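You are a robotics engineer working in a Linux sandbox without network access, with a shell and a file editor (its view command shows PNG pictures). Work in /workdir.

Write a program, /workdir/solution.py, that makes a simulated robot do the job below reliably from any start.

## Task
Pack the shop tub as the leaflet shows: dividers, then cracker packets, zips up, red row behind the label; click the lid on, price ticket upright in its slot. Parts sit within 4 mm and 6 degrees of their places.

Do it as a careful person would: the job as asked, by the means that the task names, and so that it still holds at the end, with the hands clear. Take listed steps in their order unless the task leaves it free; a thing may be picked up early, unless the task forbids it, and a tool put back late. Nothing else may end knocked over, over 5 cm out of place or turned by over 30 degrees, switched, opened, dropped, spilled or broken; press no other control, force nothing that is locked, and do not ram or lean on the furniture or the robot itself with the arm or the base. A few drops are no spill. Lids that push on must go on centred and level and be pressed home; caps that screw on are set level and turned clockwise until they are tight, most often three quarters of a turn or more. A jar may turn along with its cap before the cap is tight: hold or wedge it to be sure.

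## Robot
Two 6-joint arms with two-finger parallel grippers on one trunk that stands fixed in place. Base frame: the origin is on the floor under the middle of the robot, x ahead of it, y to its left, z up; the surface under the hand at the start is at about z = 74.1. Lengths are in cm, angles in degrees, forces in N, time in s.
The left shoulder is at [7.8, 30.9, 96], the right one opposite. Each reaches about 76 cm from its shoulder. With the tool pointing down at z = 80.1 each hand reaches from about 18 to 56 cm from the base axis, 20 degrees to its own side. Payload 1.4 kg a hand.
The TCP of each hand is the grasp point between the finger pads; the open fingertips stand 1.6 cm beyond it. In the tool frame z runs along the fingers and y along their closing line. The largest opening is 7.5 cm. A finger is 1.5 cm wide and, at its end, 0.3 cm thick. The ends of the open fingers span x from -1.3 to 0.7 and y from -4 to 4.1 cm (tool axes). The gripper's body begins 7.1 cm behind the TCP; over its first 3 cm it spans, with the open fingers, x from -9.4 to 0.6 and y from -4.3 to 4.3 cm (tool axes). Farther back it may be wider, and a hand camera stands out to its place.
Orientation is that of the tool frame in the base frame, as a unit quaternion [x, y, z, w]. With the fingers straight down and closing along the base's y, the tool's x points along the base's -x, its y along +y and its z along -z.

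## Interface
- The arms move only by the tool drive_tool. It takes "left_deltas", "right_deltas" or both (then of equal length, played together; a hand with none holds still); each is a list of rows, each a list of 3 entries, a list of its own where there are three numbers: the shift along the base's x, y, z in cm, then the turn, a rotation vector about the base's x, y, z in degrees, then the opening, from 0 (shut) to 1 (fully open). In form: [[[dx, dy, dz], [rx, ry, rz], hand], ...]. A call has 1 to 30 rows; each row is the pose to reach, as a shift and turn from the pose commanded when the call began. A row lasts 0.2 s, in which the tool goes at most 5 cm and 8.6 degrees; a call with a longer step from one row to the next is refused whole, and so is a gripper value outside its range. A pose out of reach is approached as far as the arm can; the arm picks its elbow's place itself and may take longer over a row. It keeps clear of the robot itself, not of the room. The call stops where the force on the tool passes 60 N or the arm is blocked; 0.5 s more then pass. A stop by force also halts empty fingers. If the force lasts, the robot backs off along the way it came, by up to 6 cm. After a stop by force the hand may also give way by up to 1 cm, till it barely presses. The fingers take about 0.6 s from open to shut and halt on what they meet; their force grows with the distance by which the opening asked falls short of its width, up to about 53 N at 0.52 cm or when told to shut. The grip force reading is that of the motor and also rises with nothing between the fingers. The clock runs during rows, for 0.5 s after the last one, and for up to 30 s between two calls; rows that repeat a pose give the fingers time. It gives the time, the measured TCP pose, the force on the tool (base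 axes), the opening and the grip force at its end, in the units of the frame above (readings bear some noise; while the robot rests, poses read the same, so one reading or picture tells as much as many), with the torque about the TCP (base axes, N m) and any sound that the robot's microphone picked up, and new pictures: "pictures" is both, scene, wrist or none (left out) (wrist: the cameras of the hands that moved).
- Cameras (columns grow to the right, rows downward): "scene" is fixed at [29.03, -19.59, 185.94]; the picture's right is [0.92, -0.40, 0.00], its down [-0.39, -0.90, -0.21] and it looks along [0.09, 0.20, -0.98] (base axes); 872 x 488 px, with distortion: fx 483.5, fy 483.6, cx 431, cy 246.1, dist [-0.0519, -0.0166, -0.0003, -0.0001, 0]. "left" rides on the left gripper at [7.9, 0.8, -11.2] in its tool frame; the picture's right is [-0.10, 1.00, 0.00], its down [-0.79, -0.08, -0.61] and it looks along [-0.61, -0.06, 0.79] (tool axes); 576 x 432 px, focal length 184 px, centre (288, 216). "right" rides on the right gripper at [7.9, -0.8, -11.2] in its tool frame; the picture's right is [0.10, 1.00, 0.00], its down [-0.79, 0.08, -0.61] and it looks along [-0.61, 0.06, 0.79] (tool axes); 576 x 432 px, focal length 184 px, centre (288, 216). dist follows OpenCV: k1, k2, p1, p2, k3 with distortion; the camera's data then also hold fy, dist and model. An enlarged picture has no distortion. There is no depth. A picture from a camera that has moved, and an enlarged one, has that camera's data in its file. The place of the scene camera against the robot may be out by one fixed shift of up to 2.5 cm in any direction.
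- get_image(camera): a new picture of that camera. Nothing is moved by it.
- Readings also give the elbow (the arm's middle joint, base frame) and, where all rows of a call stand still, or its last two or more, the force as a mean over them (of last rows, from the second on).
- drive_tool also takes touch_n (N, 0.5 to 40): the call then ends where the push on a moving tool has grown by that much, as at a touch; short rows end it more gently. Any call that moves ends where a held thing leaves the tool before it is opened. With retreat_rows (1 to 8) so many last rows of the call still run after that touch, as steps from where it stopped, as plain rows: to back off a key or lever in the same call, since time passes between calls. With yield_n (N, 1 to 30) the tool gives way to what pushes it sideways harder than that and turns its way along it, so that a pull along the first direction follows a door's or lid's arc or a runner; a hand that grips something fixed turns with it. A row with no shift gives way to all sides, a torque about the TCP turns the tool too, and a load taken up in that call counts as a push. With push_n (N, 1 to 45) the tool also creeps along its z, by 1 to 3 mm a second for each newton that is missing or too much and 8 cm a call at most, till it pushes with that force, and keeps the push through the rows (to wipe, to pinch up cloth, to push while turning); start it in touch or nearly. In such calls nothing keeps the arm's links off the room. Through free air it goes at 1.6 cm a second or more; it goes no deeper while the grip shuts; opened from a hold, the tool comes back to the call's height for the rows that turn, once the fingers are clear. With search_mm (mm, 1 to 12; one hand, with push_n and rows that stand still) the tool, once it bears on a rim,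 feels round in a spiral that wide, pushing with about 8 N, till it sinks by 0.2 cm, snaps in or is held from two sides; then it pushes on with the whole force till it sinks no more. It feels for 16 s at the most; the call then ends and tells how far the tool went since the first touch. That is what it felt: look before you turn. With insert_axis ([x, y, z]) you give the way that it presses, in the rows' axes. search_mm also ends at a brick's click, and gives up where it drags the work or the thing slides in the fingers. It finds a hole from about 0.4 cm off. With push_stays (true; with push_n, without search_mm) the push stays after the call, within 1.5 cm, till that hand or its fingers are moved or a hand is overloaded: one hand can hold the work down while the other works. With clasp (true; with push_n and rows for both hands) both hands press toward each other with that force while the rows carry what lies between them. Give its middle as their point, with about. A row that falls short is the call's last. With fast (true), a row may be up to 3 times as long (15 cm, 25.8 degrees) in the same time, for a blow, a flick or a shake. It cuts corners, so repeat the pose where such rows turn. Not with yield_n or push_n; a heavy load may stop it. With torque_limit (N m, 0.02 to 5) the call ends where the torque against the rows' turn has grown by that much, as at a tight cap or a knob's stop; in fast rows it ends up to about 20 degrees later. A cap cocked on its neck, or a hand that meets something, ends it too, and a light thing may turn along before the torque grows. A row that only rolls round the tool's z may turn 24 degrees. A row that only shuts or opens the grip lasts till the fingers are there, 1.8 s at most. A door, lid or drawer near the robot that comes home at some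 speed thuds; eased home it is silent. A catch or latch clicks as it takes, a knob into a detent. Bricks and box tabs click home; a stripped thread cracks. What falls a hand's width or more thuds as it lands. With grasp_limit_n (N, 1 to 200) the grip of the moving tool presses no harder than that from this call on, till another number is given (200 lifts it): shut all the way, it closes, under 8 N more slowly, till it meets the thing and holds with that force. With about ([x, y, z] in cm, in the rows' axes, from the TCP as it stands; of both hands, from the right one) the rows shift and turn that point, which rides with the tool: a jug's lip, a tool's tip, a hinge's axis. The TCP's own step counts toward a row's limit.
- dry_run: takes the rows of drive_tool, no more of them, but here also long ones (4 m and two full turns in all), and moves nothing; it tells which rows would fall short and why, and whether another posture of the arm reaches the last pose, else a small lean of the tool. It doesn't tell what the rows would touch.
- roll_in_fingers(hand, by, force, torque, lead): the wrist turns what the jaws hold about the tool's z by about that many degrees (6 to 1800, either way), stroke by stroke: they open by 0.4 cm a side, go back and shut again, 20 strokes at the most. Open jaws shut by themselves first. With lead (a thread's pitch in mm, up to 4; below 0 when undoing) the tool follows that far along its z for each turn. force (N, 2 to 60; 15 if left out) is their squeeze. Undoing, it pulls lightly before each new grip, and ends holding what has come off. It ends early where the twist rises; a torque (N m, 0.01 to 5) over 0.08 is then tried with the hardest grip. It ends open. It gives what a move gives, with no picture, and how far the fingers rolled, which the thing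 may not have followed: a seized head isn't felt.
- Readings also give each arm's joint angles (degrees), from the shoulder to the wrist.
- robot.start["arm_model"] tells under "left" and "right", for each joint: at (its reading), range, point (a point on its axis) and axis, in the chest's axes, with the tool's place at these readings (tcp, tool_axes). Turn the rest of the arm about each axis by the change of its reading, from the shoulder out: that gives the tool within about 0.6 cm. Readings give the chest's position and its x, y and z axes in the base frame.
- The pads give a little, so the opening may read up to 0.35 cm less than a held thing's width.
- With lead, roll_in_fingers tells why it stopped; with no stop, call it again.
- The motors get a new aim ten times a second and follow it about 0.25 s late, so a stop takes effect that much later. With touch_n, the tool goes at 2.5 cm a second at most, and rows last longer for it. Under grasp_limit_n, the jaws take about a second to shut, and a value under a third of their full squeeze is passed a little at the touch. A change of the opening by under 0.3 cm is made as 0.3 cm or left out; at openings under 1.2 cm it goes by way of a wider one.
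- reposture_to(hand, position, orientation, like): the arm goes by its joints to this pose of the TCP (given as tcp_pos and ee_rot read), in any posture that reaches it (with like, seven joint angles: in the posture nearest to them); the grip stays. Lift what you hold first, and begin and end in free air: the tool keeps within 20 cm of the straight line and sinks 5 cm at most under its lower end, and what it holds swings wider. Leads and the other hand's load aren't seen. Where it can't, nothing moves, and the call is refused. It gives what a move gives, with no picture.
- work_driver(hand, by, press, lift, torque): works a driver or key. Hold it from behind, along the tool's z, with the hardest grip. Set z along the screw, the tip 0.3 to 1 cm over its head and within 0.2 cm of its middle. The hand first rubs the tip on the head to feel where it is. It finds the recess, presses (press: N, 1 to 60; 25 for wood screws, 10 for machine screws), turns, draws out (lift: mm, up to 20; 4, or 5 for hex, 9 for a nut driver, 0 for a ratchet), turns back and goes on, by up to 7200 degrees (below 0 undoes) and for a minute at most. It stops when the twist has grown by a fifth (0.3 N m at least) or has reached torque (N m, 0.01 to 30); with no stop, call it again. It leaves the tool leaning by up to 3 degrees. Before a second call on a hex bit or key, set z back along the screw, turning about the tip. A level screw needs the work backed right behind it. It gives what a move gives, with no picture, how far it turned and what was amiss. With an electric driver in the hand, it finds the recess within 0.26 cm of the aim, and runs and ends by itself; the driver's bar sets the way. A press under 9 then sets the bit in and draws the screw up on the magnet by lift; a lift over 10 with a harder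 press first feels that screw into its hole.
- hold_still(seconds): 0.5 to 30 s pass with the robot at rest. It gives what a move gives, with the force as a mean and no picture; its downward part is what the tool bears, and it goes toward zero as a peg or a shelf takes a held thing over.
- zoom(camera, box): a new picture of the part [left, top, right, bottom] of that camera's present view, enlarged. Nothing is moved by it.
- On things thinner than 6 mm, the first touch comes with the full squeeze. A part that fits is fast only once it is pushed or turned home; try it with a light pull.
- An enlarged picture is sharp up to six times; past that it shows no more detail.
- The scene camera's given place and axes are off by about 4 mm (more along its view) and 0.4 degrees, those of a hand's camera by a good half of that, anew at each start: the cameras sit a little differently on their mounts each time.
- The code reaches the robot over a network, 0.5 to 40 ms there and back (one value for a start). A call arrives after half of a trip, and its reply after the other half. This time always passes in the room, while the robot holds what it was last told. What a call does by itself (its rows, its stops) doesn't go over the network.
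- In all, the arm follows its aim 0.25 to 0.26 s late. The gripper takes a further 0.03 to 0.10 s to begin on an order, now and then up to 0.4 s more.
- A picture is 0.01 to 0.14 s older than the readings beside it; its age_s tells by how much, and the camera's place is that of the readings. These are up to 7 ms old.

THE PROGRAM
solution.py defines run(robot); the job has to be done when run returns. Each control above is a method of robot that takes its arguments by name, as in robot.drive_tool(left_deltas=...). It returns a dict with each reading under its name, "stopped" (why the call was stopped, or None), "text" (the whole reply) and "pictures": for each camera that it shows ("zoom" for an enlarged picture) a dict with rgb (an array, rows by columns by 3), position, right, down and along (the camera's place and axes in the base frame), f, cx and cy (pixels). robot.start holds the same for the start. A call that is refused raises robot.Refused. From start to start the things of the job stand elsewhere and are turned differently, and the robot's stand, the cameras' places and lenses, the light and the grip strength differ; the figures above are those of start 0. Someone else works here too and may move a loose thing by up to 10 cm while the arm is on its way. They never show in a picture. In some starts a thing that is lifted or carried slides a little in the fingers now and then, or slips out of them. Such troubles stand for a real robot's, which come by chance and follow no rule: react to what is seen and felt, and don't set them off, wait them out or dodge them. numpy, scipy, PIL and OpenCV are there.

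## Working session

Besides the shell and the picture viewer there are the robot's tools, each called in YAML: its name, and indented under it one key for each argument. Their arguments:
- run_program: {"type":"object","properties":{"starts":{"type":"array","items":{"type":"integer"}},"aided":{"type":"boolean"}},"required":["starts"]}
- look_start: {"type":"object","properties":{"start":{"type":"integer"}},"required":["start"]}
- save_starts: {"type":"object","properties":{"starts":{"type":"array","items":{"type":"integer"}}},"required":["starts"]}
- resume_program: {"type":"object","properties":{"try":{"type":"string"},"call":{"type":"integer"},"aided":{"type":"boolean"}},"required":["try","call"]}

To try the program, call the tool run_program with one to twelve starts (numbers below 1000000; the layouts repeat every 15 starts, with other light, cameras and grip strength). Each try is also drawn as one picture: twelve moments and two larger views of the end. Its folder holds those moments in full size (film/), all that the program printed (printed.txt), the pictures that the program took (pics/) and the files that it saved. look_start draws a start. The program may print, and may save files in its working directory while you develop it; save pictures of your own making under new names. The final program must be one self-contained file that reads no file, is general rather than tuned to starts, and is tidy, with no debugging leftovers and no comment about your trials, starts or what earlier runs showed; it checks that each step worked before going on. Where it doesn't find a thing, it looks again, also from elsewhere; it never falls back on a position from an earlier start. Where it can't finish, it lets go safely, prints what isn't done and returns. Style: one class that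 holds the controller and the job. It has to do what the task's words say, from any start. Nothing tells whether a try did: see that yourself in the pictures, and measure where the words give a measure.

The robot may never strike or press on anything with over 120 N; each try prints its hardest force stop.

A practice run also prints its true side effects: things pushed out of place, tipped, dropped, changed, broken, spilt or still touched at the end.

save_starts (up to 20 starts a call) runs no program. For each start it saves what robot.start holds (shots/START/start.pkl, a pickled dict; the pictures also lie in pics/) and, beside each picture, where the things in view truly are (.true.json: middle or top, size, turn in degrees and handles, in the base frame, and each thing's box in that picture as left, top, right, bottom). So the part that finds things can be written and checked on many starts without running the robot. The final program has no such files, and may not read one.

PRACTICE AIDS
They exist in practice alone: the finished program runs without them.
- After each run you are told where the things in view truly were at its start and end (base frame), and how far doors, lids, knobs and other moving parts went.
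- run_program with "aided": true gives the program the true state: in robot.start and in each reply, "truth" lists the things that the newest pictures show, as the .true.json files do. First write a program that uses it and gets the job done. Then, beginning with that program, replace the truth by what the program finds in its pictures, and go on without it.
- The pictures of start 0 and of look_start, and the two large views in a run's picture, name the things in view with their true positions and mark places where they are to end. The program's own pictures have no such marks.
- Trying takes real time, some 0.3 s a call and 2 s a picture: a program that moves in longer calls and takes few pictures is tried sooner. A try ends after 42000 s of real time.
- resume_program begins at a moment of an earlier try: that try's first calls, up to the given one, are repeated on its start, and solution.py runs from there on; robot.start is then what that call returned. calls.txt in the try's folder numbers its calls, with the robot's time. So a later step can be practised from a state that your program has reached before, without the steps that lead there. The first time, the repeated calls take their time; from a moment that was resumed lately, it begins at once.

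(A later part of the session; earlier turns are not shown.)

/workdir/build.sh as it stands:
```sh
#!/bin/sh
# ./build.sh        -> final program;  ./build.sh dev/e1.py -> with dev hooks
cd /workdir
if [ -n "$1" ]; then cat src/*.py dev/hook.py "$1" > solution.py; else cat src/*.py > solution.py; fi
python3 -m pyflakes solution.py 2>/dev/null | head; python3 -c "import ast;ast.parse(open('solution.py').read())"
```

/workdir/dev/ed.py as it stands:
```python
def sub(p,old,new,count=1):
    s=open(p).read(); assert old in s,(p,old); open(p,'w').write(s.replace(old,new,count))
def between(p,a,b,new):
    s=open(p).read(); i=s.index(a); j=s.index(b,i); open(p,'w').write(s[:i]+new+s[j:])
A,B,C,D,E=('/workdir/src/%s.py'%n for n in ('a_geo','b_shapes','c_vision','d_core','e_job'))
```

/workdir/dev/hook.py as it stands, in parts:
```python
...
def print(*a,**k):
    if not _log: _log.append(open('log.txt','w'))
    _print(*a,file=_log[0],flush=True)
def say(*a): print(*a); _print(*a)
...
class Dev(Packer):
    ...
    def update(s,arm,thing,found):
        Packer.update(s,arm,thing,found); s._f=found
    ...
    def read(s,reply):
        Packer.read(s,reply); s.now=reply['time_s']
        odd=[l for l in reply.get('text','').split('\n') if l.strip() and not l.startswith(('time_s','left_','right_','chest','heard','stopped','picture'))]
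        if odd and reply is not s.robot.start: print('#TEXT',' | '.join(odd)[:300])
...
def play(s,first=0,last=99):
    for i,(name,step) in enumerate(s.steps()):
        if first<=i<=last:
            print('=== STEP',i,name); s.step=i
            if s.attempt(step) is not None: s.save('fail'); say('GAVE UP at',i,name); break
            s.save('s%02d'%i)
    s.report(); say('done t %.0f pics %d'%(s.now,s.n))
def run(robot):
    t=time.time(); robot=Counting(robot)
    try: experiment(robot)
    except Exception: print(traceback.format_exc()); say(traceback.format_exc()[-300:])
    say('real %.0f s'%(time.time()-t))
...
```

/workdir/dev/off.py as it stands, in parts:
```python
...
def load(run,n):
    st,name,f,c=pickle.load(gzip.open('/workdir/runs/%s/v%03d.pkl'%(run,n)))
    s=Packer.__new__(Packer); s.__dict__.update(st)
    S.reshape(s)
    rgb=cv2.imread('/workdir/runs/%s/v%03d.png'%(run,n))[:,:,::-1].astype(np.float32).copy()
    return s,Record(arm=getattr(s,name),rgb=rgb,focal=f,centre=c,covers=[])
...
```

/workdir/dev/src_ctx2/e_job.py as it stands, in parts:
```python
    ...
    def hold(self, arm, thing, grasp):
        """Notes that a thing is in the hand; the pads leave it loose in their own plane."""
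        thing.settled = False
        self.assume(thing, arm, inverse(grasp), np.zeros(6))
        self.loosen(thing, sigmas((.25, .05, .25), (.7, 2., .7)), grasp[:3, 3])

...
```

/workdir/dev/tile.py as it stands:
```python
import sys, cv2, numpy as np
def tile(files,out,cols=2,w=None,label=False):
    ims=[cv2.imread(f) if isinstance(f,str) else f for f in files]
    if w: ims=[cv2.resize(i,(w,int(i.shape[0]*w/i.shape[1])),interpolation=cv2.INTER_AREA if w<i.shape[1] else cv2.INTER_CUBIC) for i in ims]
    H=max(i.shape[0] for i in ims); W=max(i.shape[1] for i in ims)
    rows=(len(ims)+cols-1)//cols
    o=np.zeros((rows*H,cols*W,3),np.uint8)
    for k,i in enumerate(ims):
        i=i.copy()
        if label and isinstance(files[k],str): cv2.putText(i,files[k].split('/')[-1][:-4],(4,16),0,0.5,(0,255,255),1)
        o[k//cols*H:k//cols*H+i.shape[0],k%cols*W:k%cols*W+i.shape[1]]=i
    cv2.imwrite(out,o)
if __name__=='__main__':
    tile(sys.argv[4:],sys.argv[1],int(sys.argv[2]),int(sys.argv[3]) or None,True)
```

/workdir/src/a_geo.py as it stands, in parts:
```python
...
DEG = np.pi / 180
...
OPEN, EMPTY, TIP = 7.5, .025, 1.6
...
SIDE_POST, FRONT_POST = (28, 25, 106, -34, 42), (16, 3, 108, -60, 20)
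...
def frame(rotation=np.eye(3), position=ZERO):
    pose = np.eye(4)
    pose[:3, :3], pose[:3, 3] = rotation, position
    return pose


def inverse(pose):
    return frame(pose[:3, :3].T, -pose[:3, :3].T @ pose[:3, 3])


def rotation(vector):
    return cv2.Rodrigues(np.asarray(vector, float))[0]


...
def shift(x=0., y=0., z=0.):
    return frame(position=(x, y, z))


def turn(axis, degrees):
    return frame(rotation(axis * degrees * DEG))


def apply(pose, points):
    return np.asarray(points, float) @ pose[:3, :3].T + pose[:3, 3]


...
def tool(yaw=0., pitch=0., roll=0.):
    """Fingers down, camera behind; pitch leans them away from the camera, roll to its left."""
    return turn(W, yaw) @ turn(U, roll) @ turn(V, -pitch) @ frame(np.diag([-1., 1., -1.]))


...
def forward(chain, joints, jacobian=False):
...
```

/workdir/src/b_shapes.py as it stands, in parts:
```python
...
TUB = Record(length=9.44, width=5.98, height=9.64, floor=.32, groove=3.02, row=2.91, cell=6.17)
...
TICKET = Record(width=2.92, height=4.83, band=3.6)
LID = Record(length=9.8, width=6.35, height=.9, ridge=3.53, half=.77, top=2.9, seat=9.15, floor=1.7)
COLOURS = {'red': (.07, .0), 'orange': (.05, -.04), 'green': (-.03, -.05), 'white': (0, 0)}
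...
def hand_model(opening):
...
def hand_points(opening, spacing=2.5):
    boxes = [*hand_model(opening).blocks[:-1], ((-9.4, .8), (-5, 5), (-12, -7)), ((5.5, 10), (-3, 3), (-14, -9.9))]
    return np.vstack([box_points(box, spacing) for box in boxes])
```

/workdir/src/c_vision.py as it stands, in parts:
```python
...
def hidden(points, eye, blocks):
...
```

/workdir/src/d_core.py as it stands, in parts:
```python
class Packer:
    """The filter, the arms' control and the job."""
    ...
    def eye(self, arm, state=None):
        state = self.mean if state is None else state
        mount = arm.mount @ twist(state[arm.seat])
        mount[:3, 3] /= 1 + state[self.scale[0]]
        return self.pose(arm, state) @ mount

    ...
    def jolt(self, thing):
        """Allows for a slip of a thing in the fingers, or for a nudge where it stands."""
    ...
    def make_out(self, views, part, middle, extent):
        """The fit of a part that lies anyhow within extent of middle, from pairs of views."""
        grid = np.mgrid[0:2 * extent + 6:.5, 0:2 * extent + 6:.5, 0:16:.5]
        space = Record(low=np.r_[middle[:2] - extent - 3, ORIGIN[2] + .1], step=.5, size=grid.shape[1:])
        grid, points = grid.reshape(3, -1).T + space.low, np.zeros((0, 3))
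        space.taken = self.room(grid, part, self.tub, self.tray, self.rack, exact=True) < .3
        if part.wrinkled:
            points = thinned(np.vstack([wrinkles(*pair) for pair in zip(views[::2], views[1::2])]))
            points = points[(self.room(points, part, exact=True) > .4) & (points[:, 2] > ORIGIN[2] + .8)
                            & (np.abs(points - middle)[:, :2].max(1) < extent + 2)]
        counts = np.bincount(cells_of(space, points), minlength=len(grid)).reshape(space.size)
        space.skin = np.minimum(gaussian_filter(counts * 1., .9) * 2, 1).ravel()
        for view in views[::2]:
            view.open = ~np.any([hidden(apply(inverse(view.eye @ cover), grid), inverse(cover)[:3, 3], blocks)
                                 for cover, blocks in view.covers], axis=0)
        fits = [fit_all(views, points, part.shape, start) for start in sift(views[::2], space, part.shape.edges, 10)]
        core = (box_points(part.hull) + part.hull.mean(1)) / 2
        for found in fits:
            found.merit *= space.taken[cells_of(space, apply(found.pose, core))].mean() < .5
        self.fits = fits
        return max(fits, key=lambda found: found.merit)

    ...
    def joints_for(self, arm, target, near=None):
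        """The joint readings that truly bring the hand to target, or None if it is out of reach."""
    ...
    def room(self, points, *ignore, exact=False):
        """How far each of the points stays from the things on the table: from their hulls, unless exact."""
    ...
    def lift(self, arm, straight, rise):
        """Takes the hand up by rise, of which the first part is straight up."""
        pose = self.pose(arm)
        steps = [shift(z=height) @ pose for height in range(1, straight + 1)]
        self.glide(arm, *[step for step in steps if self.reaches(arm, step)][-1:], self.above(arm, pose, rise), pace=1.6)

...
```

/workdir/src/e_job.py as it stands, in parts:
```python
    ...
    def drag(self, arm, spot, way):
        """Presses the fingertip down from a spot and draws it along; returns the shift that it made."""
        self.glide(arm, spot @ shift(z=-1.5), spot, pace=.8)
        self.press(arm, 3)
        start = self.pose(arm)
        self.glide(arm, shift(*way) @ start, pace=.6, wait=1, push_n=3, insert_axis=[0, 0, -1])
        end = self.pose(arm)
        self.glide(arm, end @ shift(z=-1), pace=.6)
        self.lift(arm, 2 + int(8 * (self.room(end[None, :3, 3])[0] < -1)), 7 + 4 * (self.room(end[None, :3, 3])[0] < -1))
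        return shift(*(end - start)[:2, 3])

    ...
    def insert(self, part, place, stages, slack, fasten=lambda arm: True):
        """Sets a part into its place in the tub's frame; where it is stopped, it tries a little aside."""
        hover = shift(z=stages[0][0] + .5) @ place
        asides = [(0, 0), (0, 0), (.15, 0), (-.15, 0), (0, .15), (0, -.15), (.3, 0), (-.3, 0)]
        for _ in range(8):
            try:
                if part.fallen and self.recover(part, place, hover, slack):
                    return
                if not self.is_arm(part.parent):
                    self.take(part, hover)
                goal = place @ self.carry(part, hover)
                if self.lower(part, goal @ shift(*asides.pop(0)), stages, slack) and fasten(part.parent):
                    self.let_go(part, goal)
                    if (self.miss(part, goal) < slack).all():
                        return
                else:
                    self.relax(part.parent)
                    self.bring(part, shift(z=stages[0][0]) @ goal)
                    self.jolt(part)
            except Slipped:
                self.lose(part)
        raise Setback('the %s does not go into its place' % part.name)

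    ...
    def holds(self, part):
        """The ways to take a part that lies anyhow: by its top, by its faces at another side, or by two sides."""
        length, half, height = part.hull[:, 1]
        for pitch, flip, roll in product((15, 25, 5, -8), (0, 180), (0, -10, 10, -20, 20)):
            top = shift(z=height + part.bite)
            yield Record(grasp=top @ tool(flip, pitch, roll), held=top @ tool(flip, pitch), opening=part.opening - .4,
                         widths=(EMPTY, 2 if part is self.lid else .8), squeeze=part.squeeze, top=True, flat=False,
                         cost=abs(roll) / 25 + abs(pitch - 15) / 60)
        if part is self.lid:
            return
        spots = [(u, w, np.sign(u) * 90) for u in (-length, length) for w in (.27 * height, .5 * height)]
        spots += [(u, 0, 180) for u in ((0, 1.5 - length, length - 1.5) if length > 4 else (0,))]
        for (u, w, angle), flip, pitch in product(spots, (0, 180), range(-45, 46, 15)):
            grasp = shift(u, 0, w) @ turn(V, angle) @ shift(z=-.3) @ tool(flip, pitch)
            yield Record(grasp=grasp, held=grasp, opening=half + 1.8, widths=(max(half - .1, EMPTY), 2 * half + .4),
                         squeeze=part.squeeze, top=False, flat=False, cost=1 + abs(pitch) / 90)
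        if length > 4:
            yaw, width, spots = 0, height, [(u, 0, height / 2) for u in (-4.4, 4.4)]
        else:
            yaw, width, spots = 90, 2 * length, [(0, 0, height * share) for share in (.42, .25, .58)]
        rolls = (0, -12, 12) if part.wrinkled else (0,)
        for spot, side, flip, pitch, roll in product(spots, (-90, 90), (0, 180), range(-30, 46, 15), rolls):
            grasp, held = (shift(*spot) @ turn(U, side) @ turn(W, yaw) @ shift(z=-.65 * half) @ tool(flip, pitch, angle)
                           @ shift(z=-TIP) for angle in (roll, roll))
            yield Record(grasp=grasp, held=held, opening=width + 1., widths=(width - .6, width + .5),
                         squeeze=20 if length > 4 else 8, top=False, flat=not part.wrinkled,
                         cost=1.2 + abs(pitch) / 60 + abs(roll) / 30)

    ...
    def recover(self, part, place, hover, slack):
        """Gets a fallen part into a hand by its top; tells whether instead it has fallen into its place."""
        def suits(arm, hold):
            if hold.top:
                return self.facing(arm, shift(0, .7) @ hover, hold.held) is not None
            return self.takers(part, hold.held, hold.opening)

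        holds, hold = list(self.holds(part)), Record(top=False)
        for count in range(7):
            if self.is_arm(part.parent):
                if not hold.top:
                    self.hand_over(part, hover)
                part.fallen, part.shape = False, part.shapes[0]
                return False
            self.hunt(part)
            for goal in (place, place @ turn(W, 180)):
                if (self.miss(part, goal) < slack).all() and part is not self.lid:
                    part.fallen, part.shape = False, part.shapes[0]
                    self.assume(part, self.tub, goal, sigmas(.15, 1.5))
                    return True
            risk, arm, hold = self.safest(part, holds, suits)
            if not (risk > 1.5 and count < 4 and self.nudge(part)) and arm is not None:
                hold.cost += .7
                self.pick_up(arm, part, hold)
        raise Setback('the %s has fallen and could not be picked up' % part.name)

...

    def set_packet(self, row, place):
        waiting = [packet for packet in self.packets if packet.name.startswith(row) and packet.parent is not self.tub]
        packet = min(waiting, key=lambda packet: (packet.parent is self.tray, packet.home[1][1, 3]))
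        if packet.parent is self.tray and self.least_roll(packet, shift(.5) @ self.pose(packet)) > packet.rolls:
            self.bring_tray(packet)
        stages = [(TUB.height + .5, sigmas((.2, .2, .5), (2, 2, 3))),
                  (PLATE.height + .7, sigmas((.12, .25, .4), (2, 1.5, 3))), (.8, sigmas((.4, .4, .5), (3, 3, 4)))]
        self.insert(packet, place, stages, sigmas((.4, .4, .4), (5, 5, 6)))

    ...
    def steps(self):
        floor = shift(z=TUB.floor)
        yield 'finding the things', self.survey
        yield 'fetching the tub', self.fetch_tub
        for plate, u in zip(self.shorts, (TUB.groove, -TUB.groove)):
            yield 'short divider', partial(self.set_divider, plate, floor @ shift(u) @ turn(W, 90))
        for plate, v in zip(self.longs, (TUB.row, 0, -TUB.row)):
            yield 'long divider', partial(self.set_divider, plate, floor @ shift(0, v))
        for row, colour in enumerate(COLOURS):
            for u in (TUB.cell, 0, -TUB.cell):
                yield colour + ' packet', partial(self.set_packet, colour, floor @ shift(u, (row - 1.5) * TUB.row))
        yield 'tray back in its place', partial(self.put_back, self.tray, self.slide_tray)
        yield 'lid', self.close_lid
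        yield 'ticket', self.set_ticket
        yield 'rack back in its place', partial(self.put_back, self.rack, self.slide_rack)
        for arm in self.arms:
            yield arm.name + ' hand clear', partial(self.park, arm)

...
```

```bash
cd /workdir && cut -c1-400 runs/048_start32/log.txt | head -30
```

```text
resume (np.float64(0.0), '047_start32', 'fail')
#TEXT left hand out of reach, approached as far as the arm can: row 1 (row 1: the arm would meet the other arm; short by 0.8 cm and 0.0 degrees) | left joints allow a turn about the tool's z of: [30.0, 0.0]
t683.3 l [32.89 -7.74 92.68] err [ 0.1   0.03  0.69  0.24  0.07 -0.01] w 0.04 F [ 1.9 -1.8  0.4] {'touch_n': 8}  
#TEXT left hand out of reach, approached as far as the arm can: row 1 (row 1: the arm would meet the other arm; short by 2.0 cm and 0.0 degrees) | left joints allow a turn about the tool's z of: [30.0, 0.0]
t684.0 l [32.8  -7.73 92.6 ] err [-0.11  0.03  1.9   0.08  0.08 -0.01] w 0.04 F [ 1.5 -0.8  0.2] {'touch_n': 8}  
#TEXT left joints allow a turn about the tool's z of: [80.0, 0.0]
t686.1 l [32.8  -7.65 96.67] err [-0.01  0.06  0.07 -0.32 -0.15  0.03] w 0.04 F [-0.3  1.7 -1.1] {'touch_n': 8}  
#TEXT left joints allow a turn about the tool's z of: [30.0, 0.0]
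t688.2 l [32.79 -7.66 92.54] err [-0.02 -0.02 -0.12  0.25  0.26  0.12] w 0.04 F [ 1.1 -0.2  0.6] {'touch_n': 8}  
[ 53.9  42.2  55.9  69.9  79.4 -37.8] [71.  -0.2 80.3 79.1 94.1  7.5] [[ -0.47  -0.87   0.17  15.97]
 [ -0.82   0.5    0.29  -2.98]
 [ -0.33  -0.    -0.94 107.83]
 [  0.     0.     0.     1.  ]]
#TEXT left joints allow a turn about the tool's z of: [80.0, 0.0]
t689.2 l [32.82 -7.7  95.65] err [ 0.03 -0.04  0.11 -0.26 -0.24 -0.05] w 0.04 F [-1.5  0.3 -1.1]   
#TEXT right hand out of reach, approached as far as the arm can: row 4 (row 4: the arm would meet the other arm; short by 0.8 cm and 1.0 degrees) | right joints allow a turn about the tool's z of: [0.0, -120.0]
t690.5 r [ 20.76  -7.08 107.89] err [ -7.34  18.18   1.62 -11.24  15.59  20.33] w 1.17 F [0.4 1.3 1.1]   
#TEXT left hand out of reach, approached as far as the arm can: row 1 (row 1: the arm would meet the other arm; short by 1.9 cm and 0.0 degrees) | left joints allow a turn about the tool's z of: [0.0, -160.0]
t691.3 l [32.87 -7.67 95.7 ] err [-0.02  0.04  3.96  0.    0.   -0.  ] w 0.04 F [-0.5  0.  -1.2] {'touch_n': 8}  
Traceback (most recent call last):
  File "solution.py", line 1919, in run
    try: experiment(robot)
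         ~~~~~~~~~~^^^^^^^
  File "solution.py", line 1950, in experiment
    s.glide(s.left, shift(z=dz)@s.pose(s.left), touch_n=8)
    ~~~~~~~^^^^^^^^^^^^^^^^^^^^^^^^^^^^^^^^^^^^^^^^^^^^^^^
  File "solution.py", line 901, in glide
    raise Setback('a place is out of the %s arm\'s reach' % arm.name)
<run_path>.Setback: a place is out of the left arm's reach
```

```bash
cd /workdir && cat dev/off.py; cat > dev/t_links.py <<'E'
import sys,pickle; sys.path.insert(0,'dev')
src=''.join(open('/workdir/src/%s.py'%n).read() for n in ('a_geo','b_shapes','c_vision','d_core','e_job','z_end'))
exec(src)
np.set_printoptions(precision=1,suppress=True,linewidth=200)
s=Packer.__new__(Packer); s.__dict__.update(pickle.load(open('runs/047_start32/fail.pkl','rb')))
def links(arm,joints):
    chain=arm.chain; pose=np.eye(4); P=[]
    for axis, point, angle in zip(chain.axes, chain.points, (joints - chain.zero) * DEG):
        P.append(pose[:3,:3]@point+pose[:3,3]); about=rotation(axis*angle); pose=pose@frame(about,point-about@point)
    pose=pose@chain.tool
    return np.array(P+[pose[:3,3],apply(pose,(7.9,0,-11.2)),apply(pose,(-9.4,0,-8))])
if __name__=='__main__':
    print(links(s.left,np.array([53.9,42.2,55.9,69.9,79.4,-37.8])))
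    print(links(s.right,np.array([71,-.2,80.3,79.1,94.1,7.5])))
E
python3 dev/t_links.py
```

```text
"""offline helpers: import solution (dev build) and load saved views"""
import sys,gzip,pickle,numpy as np,cv2,os
sys.path.insert(0,'/workdir'); sys.path.insert(0,'/workdir/dev')
import types
S=types.ModuleType('S')
import glob
src=''.join(open(f).read() for f in sorted(glob.glob('/workdir/src/*.py')))+open('/workdir/dev/hook.py').read()
exec(compile(src,'solution','exec'),S.__dict__)
S.print=print
globals().update({k:v for k,v in S.__dict__.items() if not k.startswith('__') and k!='print'})
from tile import tile
def load(run,n):
    st,name,f,c=pickle.load(gzip.open('/workdir/runs/%s/v%03d.pkl'%(run,n)))
    s=Packer.__new__(Packer); s.__dict__.update(st)
    S.reshape(s)
    rgb=cv2.imread('/workdir/runs/%s/v%03d.png'%(run,n))[:,:,::-1].astype(np.float32).copy()
    return s,Record(arm=getattr(s,name),rgb=rgb,focal=f,centre=c,covers=[])
def canvas(v,g=.75): return np.clip(255*(v.rgb[:,:,::-1]/255)**g,0,255).astype(np.uint8).copy()
[[  6.   30.   91.9]
 [  7.2  28.4  96. ]
 [ 17.6  14.  115.5]
 [ 32.4  -6.2 118. ]
 [ 35.6 -10.6 111.6]
 [ 33.2  -8.4 107.4]
 [ 33.1  -7.8  93.6]
 [ 33.7   2.9 102.2]
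 [ 32.9 -14.6 103.9]]
[[  6.  -30.   91.9]
 [  6.6 -28.1  96. ]
 [  6.6 -28.2 122.4]
 [ 14.1  -6.4 132.5]
 [ 16.2  -0.4 127. ]
 [ 15.6  -2.8 122.3]
 [ 16.2  -2.3 108.5]
 [ 10.8 -12.4 116.1]
 [ 18.7   3.  119.3]]
```

```bash
cd /workdir && cat > dev/t_post.py <<'E'
exec(open('dev/t_links.py').read().replace("__name__=='__main__'","0"))
L,R=s.left,s.right
s.mean[:]=0
def cloud(arm,j):
    P=links(arm,j); pose=forward(arm.chain,j)
    pts=[np.linspace(P[k],P[k+1],8) for k in range(1,6)]; pts=np.vstack(pts); rad=np.r_[[4.]*32,np.linspace(3.5,1,8)]
    h=apply(pose,hand_points(1.2,3.)); return np.vstack([pts,h]),np.r_[rad,np.zeros(len(h))]
def gap(a,b): return (cdist(a[0],b[0])-a[1][:,None]-b[1]).min()
print('blocked gap',gap(cloud(L,np.array([53.9,42.2,55.9,69.9,79.4,-37.8])),cloud(R,np.array([71,-.2,80.3,79.1,94.1,7.5]))))
work=[]
for x,y,z in product((28.5,33,42),(-8,8.7),(83.8,90,94)):
    for pitch in (15,25):
        j=s.joints_for(R,shift(x,y,z)@tool(90,pitch))
        if j is not None: work.append(cloud(R,j))
work=np.vstack([w[0] for w in work]),np.concatenate([w[1] for w in work])
T=np.array(list(product((31,43),(-10.5,-1,8.5),(83.6,))) +list(product((32.6,41.4),(-9.9,-1,7.9),(84,92.5))))
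def rate(post):
    x,y,z,yaw,pitch=post
    pose=shift(x,y,z)@tool(yaw,pitch); j=s.joints_for(L,pose)
    if j is None: return None
    eye=pose@L.mount; p=apply(inverse(eye),T); sp=184*p[:,:2]/p[:,2:]
    ok=(np.abs(sp)<(270,200)).all(1)&(p[:,2]>0)&~hidden(apply(inverse(pose),T),L.mount[:3,3],hand_model(1.2).blocks+(-.3,.3))
    ray=np.array([37,-1,88])-eye[:3,3]; d=np.linalg.norm(ray); P=links(L,j)
    return post,round(ok.mean(),2),round(gap(cloud(L,j),work),1),round(ray[0]/d,2),round(d,1),eye[:3,3].round(1),P[3:6].round(0).tolist()
print(rate(FRONT_POST)); print(rate(SIDE_POST))
res=[r for p in product((14,17,20,23),(6,9,12,15,18),(96,100,104,108),(-70,-55,-40,-20,0,20),(0,10,20,35)) for r in [rate(p)] if r]
res=[r for r in res if r[1]>.95 and r[2]>5 and r[5][0]>9]
for r in sorted(res,key=lambda r:-r[3])[:25]: print(r)
E
python3 dev/t_post.py
```

```text
blocked gap -0.4997339834459056
((16, 3, 108, -60, 20), np.float64(1.0), np.float64(-2.8), np.float64(0.64), np.float64(40.5), array([ 11.1,  13.1, 115.8]), [[14.0, 7.0, 132.0], [16.0, 1.0, 126.0], [16.0, 3.0, 122.0]])
((28, 25, 106, -34, 42), np.float64(1.0), np.float64(5.7), np.float64(0.44), np.float64(44.6), array([ 17.4,  33.1, 109.1]), [[17.0, 30.0, 127.0], [25.0, 29.0, 124.0], [23.0, 28.0, 119.0]])
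((14, 15, 104, -70, 35), np.float64(1.0), np.float64(5.8), np.float64(0.6), np.float64(44.0), array([ 10.4,  27.4, 108.7]), [[10.0, 24.0, 126.0], [14.0, 18.0, 122.0], [13.0, 19.0, 117.0]])
((14, 15, 108, -70, 35), np.float64(1.0), np.float64(5.8), np.float64(0.58), np.float64(46.0), array([ 10.4,  27.4, 112.7]), [[10.0, 24.0, 130.0], [14.0, 18.0, 126.0], [13.0, 19.0, 121.0]])
((14, 18, 104, -70, 35), np.float64(1.0), np.float64(6.5), np.float64(0.58), np.float64(46.0), array([ 10.4,  30.4, 108.7]), [[9.0, 27.0, 126.0], [14.0, 21.0, 122.0], [13.0, 22.0, 117.0]])
((14, 18, 108, -70, 35), np.float64(1.0), np.float64(7.6), np.float64(0.55), np.float64(47.9), array([ 10.4,  30.4, 112.7]), [[9.0, 27.0, 130.0], [14.0, 21.0, 126.0], [13.0, 22.0, 121.0]])
```

```bash
cd /workdir && python3 - <<'E'
s=open('dev/t_post.py').read()
s=s[:s.index('res=[r for p in')]+'''
res=[r for p in product((13,15,17,20),(4,6,8,10,12),(96,100,104,108),(-90,-80,-70,-60,-45),(0,10,20,30)) for r in [rate(p)] if r]
res=[r for r in res if r[1]>.95 and r[2]>2 and r[5][0]>10]
for r in sorted(res,key=lambda r:-r[3])[:25]: print(r[0],*r[1:])
'''
open('dev/t_post.py','w').write(s)
E
python3 dev/t_post.py
```

```text
blocked gap -0.4997339834459056
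((16, 3, 108, -60, 20), np.float64(1.0), np.float64(-2.8), np.float64(0.64), np.float64(40.5), array([ 11.1,  13.1, 115.8]), [[14.0, 7.0, 132.0], [16.0, 1.0, 126.0], [16.0, 3.0, 122.0]])
((28, 25, 106, -34, 42), np.float64(1.0), np.float64(5.7), np.float64(0.44), np.float64(44.6), array([ 17.4,  33.1, 109.1]), [[17.0, 30.0, 127.0], [25.0, 29.0, 124.0], [23.0, 28.0, 119.0]])
(13, 10, 96, -80, 30) 1.0 3.9 0.68 37.1 [ 11.7  22.3 101.8] [[11.0, 18.0, 119.0], [14.0, 11.0, 115.0], [13.0, 13.0, 110.0]]
(13, 8, 100, -80, 30) 1.0 2.3 0.67 37.6 [ 11.7  20.3 105.8] [[11.0, 16.0, 123.0], [13.0, 9.0, 119.0], [13.0, 11.0, 114.0]]
(13, 12, 96, -80, 30) 1.0 4.7 0.66 38.4 [ 11.7  24.3 101.8] [[11.0, 20.0, 119.0], [14.0, 13.0, 115.0], [13.0, 15.0, 110.0]]
(13, 10, 100, -80, 20) 1.0 2.1 0.65 38.9 [ 11.9  21.2 107.8] [[12.0, 14.0, 124.0], [14.0, 8.0, 118.0], [13.0, 10.0, 114.0]]
(13, 10, 100, -80, 30) 1.0 3.4 0.65 38.8 [ 11.7  22.3 105.8] [[11.0, 18.0, 123.0], [14.0, 11.0, 119.0], [13.0, 13.0, 114.0]]
(15, 10, 96, -80, 30) 1.0 2.1 0.65 35.8 [ 13.7  22.3 101.8] [[13.0, 18.0, 119.0], [16.0, 11.0, 114.0], [15.0, 13.0, 110.0]]
(13, 8, 104, -80, 30) 1.0 2.3 0.64 39.6 [ 11.7  20.3 109.8] [[11.0, 16.0, 127.0], [13.0, 9.0, 123.0], [13.0, 11.0, 118.0]]
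(15, 12, 100, -70, 30) 1.0 3.1 0.64 39.8 [ 11.5  23.9 105.8] [[12.0, 20.0, 123.0], [15.0, 13.0, 119.0], [14.0, 15.0, 114.0]]
(13, 12, 100, -80, 20) 1.0 3.3 0.63 40.1 [ 11.9  23.2 107.8] [[12.0, 16.0, 124.0], [14.0, 10.0, 118.0], [13.0, 12.0, 114.0]]
(13, 12, 100, -80, 30) 1.0 4.4 0.63 40.0 [ 11.7  24.3 105.8] [[11.0, 20.0, 123.0], [14.0, 13.0, 119.0], [13.0, 15.0, 114.0]]
(15, 12, 96, -80, 30) 1.0 2.9 0.63 37.1 [ 13.7  24.3 101.8] [[12.0, 19.0, 119.0], [16.0, 13.0, 114.0], [15.0, 15.0, 110.0]]
(13, 10, 104, -80, 30) 1.0 3.5 0.62 40.7 [ 11.7  22.3 109.8] [[11.0, 18.0, 127.0], [14.0, 11.0, 123.0], [13.0, 13.0, 118.0]]
(13, 10, 104, -80, 20) 1.0 2.3 0.61 41.1 [ 11.9  21.2 111.8] [[12.0, 14.0, 128.0], [14.0, 8.0, 122.0], [13.0, 10.0, 118.0]]
(15, 12, 104, -70, 30) 1.0 2.8 0.61 41.7 [ 11.5  23.9 109.8] [[12.0, 20.0, 127.0], [15.0, 13.0, 123.0], [14.0, 15.0, 118.0]]
(13, 8, 108, -80, 30) 1.0 2.3 0.6 42.0 [ 11.7  20.3 113.8] [[11.0, 16.0, 131.0], [13.0, 9.0, 127.0], [13.0, 11.0, 122.0]]
(13, 12, 100, -90, 20) 1.0 3.6 0.6 38.9 [ 13.8  23.2 107.8] [[12.0, 16.0, 124.0], [14.0, 10.0, 118.0], [13.0, 12.0, 114.0]]
(13, 12, 104, -80, 30) 1.0 4.3 0.6 41.9 [ 11.7  24.3 109.8] [[11.0, 20.0, 127.0], [14.0, 13.0, 123.0], [13.0, 15.0, 118.0]]
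(15, 12, 100, -80, 30) 1.0 2.8 0.6 38.8 [ 13.7  24.3 105.8] [[12.0, 19.0, 123.0], [16.0, 13.0, 118.0], [15.0, 15.0, 114.0]]
(13, 10, 108, -80, 30) 1.0 3.5 0.59 43.0 [ 11.7  22.3 113.8] [[11.0, 18.0, 131.0], [14.0, 11.0, 127.0], [13.0, 13.0, 122.0]]
(13, 12, 104, -80, 10) 1.0 2.5 0.59 42.3 [ 12.1  21.7 113.6] [[13.0, 12.0, 128.0], [15.0, 7.0, 122.0], [13.0, 10.0, 118.0]]
(13, 12, 104, -80, 20) 1.0 3.3 0.59 42.2 [ 11.9  23.2 111.8] [[12.0, 16.0, 128.0], [14.0, 10.0, 122.0], [13.0, 12.0, 118.0]]
(13, 10, 104, -90, 20) 1.0 2.7 0.58 40.0 [ 13.8  21.2 111.8] [[12.0, 14.0, 128.0], [14.0, 8.0, 122.0], [13.0, 10.0, 118.0]]
(13, 10, 108, -80, 20) 1.0 2.1 0.58 43.6 [ 11.9  21.2 115.8] [[12.0, 14.0, 132.0], [14.0, 8.0, 126.0], [13.0, 10.0, 122.0]]
(15, 12, 108, -70, 30) 1.0 2.8 0.58 44.0 [ 11.5  23.9 113.8] [[12.0, 20.0, 131.0], [15.0, 13.0, 127.0], [14.0, 15.0, 122.0]]
(13, 12, 104, -90, 30) 1.0 4.5 0.57 40.7 [ 13.8  24.4 109.8] [[11.0, 20.0, 127.0], [15.0, 13.0, 122.0], [13.0, 15.0, 118.0]]
```

```bash
cd /workdir && python3 - <<'E'
import sys; sys.path.insert(0,'dev')
from ed import *
sub(A,"(16, 3, 108, -60, 20)","(15, 12, 104, -70, 30)")
sub(E,"""                    self.jolt(part)
            except Slipped:""","""                    self.jolt(part)
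                    part.post = FRONT_POST if part.post is SIDE_POST else SIDE_POST
            except Slipped:""")
between(E,"    def set_packet(","        if packet.parent is self.tray and","""    def set_packet(self, colour, number, place):
        packet = [packet for packet in self.packets if packet.name.startswith(colour)][number]
""")
sub(E,"""            for u in (TUB.cell, 0, -TUB.cell):
                yield colour + ' packet', partial(self.set_packet, colour, floor @ shift(u, (row - 1.5) * TUB.row))
""","""            for number in range(3):
                place = floor @ shift((1 - number) * TUB.cell, (row - 1.5) * TUB.row)
                yield colour + ' packet', partial(self.set_packet, colour, number, place)
""")
sub(E,"""        holds, hold = list(self.holds(part)), Record(top=False)
""","""        holds = list(self.holds(part))
""")
sub(E,"                if not hold.top:\n","                if not np.isclose(part.grasp[2, 3], part.hull[2, 1] + part.bite):\n")
sub(E,"""            grasp, held = (shift(*spot) @ turn(U, side) @ turn(W, yaw) @ shift(z=-.65 * half) @ tool(flip, pitch, angle)
                           @ shift(z=-TIP) for angle in (roll, roll))
            yield Record(grasp=grasp, held=held,""","""            face = shift(*spot) @ turn(U, side) @ turn(W, yaw) @ shift(z=-.65 * half)
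            grasp = face @ tool(flip, pitch, roll) @ shift(z=-TIP)
            yield Record(grasp=grasp, held=grasp,""")
sub(D,"""        grid = np.mgrid[0:2 * extent + 6:.5""","""        if not views:
            return Record(pose=np.eye(4), merit=0)
        grid = np.mgrid[0:2 * extent + 6:.5""")
sub(E,"""        self.lift(arm, 2 + int(8 * (self.room(end[None, :3, 3])[0] < -1)), 7 + 4 * (self.room(end[None, :3, 3])[0] < -1))
""","""        walled_in = self.room(end[None, :3, 3])[0] < -1
        self.lift(arm, *(10, 11) if walled_in else (2, 7))
""")
sub('/workdir/dev/hook.py',"""'heard','stopped','picture'))]""","""'heard','stopped','picture')) and 'joints allow' not in l]""")
sub('/workdir/dev/hook.py',"def run(robot):","""def audit(s):
    T={}
    for c in ('scene','left','right'):
        for t in s.robot.get_image(camera=c).get('truth') or []: T[(t['name'],*np.round(t['centre'],0))]=t
    T=list(T.values()); tub=[t for t in T if t['name']=='shop tub']
    if not tub: return
    tub=tub[0]; k=1+s.mean[s.scale[0]]; B=inverse(shift(*tub['centre'])@turn(W,tub['yaw'])); worst={}
    for t in T:
        p=apply(B,t['centre'])/k+(0,0,TUB.height/2); n=t['name']; yaw=(t['yaw']-tub['yaw']+45)%90-45
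        if 'packet' in n: G=[(u*TUB.cell,(list(COLOURS).index(n.split()[0])-1.5)*TUB.row,TUB.floor+4.23) for u in(-1,0,1)]; n='packet'
        elif 'short' in n: G=[(u*TUB.groove,0,TUB.floor+2.65) for u in(-1,1)]
        elif 'long' in n: G=[(0,u*TUB.row,TUB.floor+2.65) for u in(-1,0,1)]
        elif 'lid' in n: G=[(0,0,LID.seat+LID.top/2)]
        elif 'ticket' in n: G=[(0,0,LID.seat+LID.floor+TICKET.height/2)]
        else: continue
        d=min((p-g for g in G),key=np.linalg.norm); print('  audit',t['name'],d,'yaw %.1f tilt %.1f'%(yaw,t['tilt']))
        w=worst.setdefault(n.split()[-1][:3] if 'div' not in n else 'div',[0,0,0,0]); w[0]+=1; w[1:]=np.maximum(w[1:],(np.linalg.norm(d),abs(yaw),t['tilt']))
    say('AUDIT',' '.join('%s%d %.2f y%.0f t%.0f;'%(n,*w) for n,w in worst.items()))
def run(robot):""")
E
cat > dev/e1.py <<'E'
def experiment(robot):
    s=Dev(robot); play(s); audit(s)
E
./build.sh dev/e1.py; cat dev/stats.py; python3 -c "
import json,glob
print(json.load(open(glob.glob('/workdir/shots/30/pics/*scene*.true.json')[0])))" | cut -c1-600
```

```text
import re,sys,glob,numpy as np
for d in sorted(glob.glob('/workdir/runs/%s_*'%sys.argv[1])):
    txt=open(d+'/log.txt').read(); out=[]
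    for blk in txt.split('=== STEP ')[1:]:
        i=int(blk.split()[0]); own=[np.array(m.split(),float) for m in re.findall(r'own \[(.*?)\]',blk)]
        if len(own)<2: continue
        own=np.array(own[:-1]); k=np.abs(own[:,[0,2,4]]).argmax(0); big=own[k,[0,2,4]]
        stops=re.findall(r"err \[\s*\S+\s+\S+\s+(\S+).*'touch_n': 8\} stopped",blk); stops=[s for s in stops if float(s)>.6]
        if abs(big[0])>.45 or abs(big[1])>.5 or abs(big[2])>2.5 or stops: out.append('%d:u%.1f w%.1f p%.0f%s'%(i,*big,' STOP'+','.join(stops[:5]) if stops else ''))
    print(d.split('_')[-1],' | '.join(out))
{'time_s': 0.0, 'things': [{'name': 'shop tub', 'centre': [52.2, 3.5, 78.8], 'size': [18.2, 11.5, 9.3], 'yaw': -78.0, 'tilt': 0, 'foot_top_z': [74.1, 83.4], 'box': [368, 177, 482, 301]}, {'name': 'red cracker packet', 'centre': [49.8, -26.6, 78.8], 'size': [5.2, 1.9, 8.2], 'yaw': -62.0, 'tilt': 0, 'foot_top_z': [74.7, 82.8], 'box': [462, 355, 494, 407]}, {'name': 'red cracker packet', 'centre': [55.0, -16.4, 78.8], 'size': [5.2, 1.9, 8.2], 'yaw': -62.0, 'tilt': 0, 'foot_top_z': [74.7, 82.8], 'box': [469, 292, 499, 341]}, {'name': 'red cracker packet', 'centre': [48.8, -34.6, 78.8], 'size': [5.
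```

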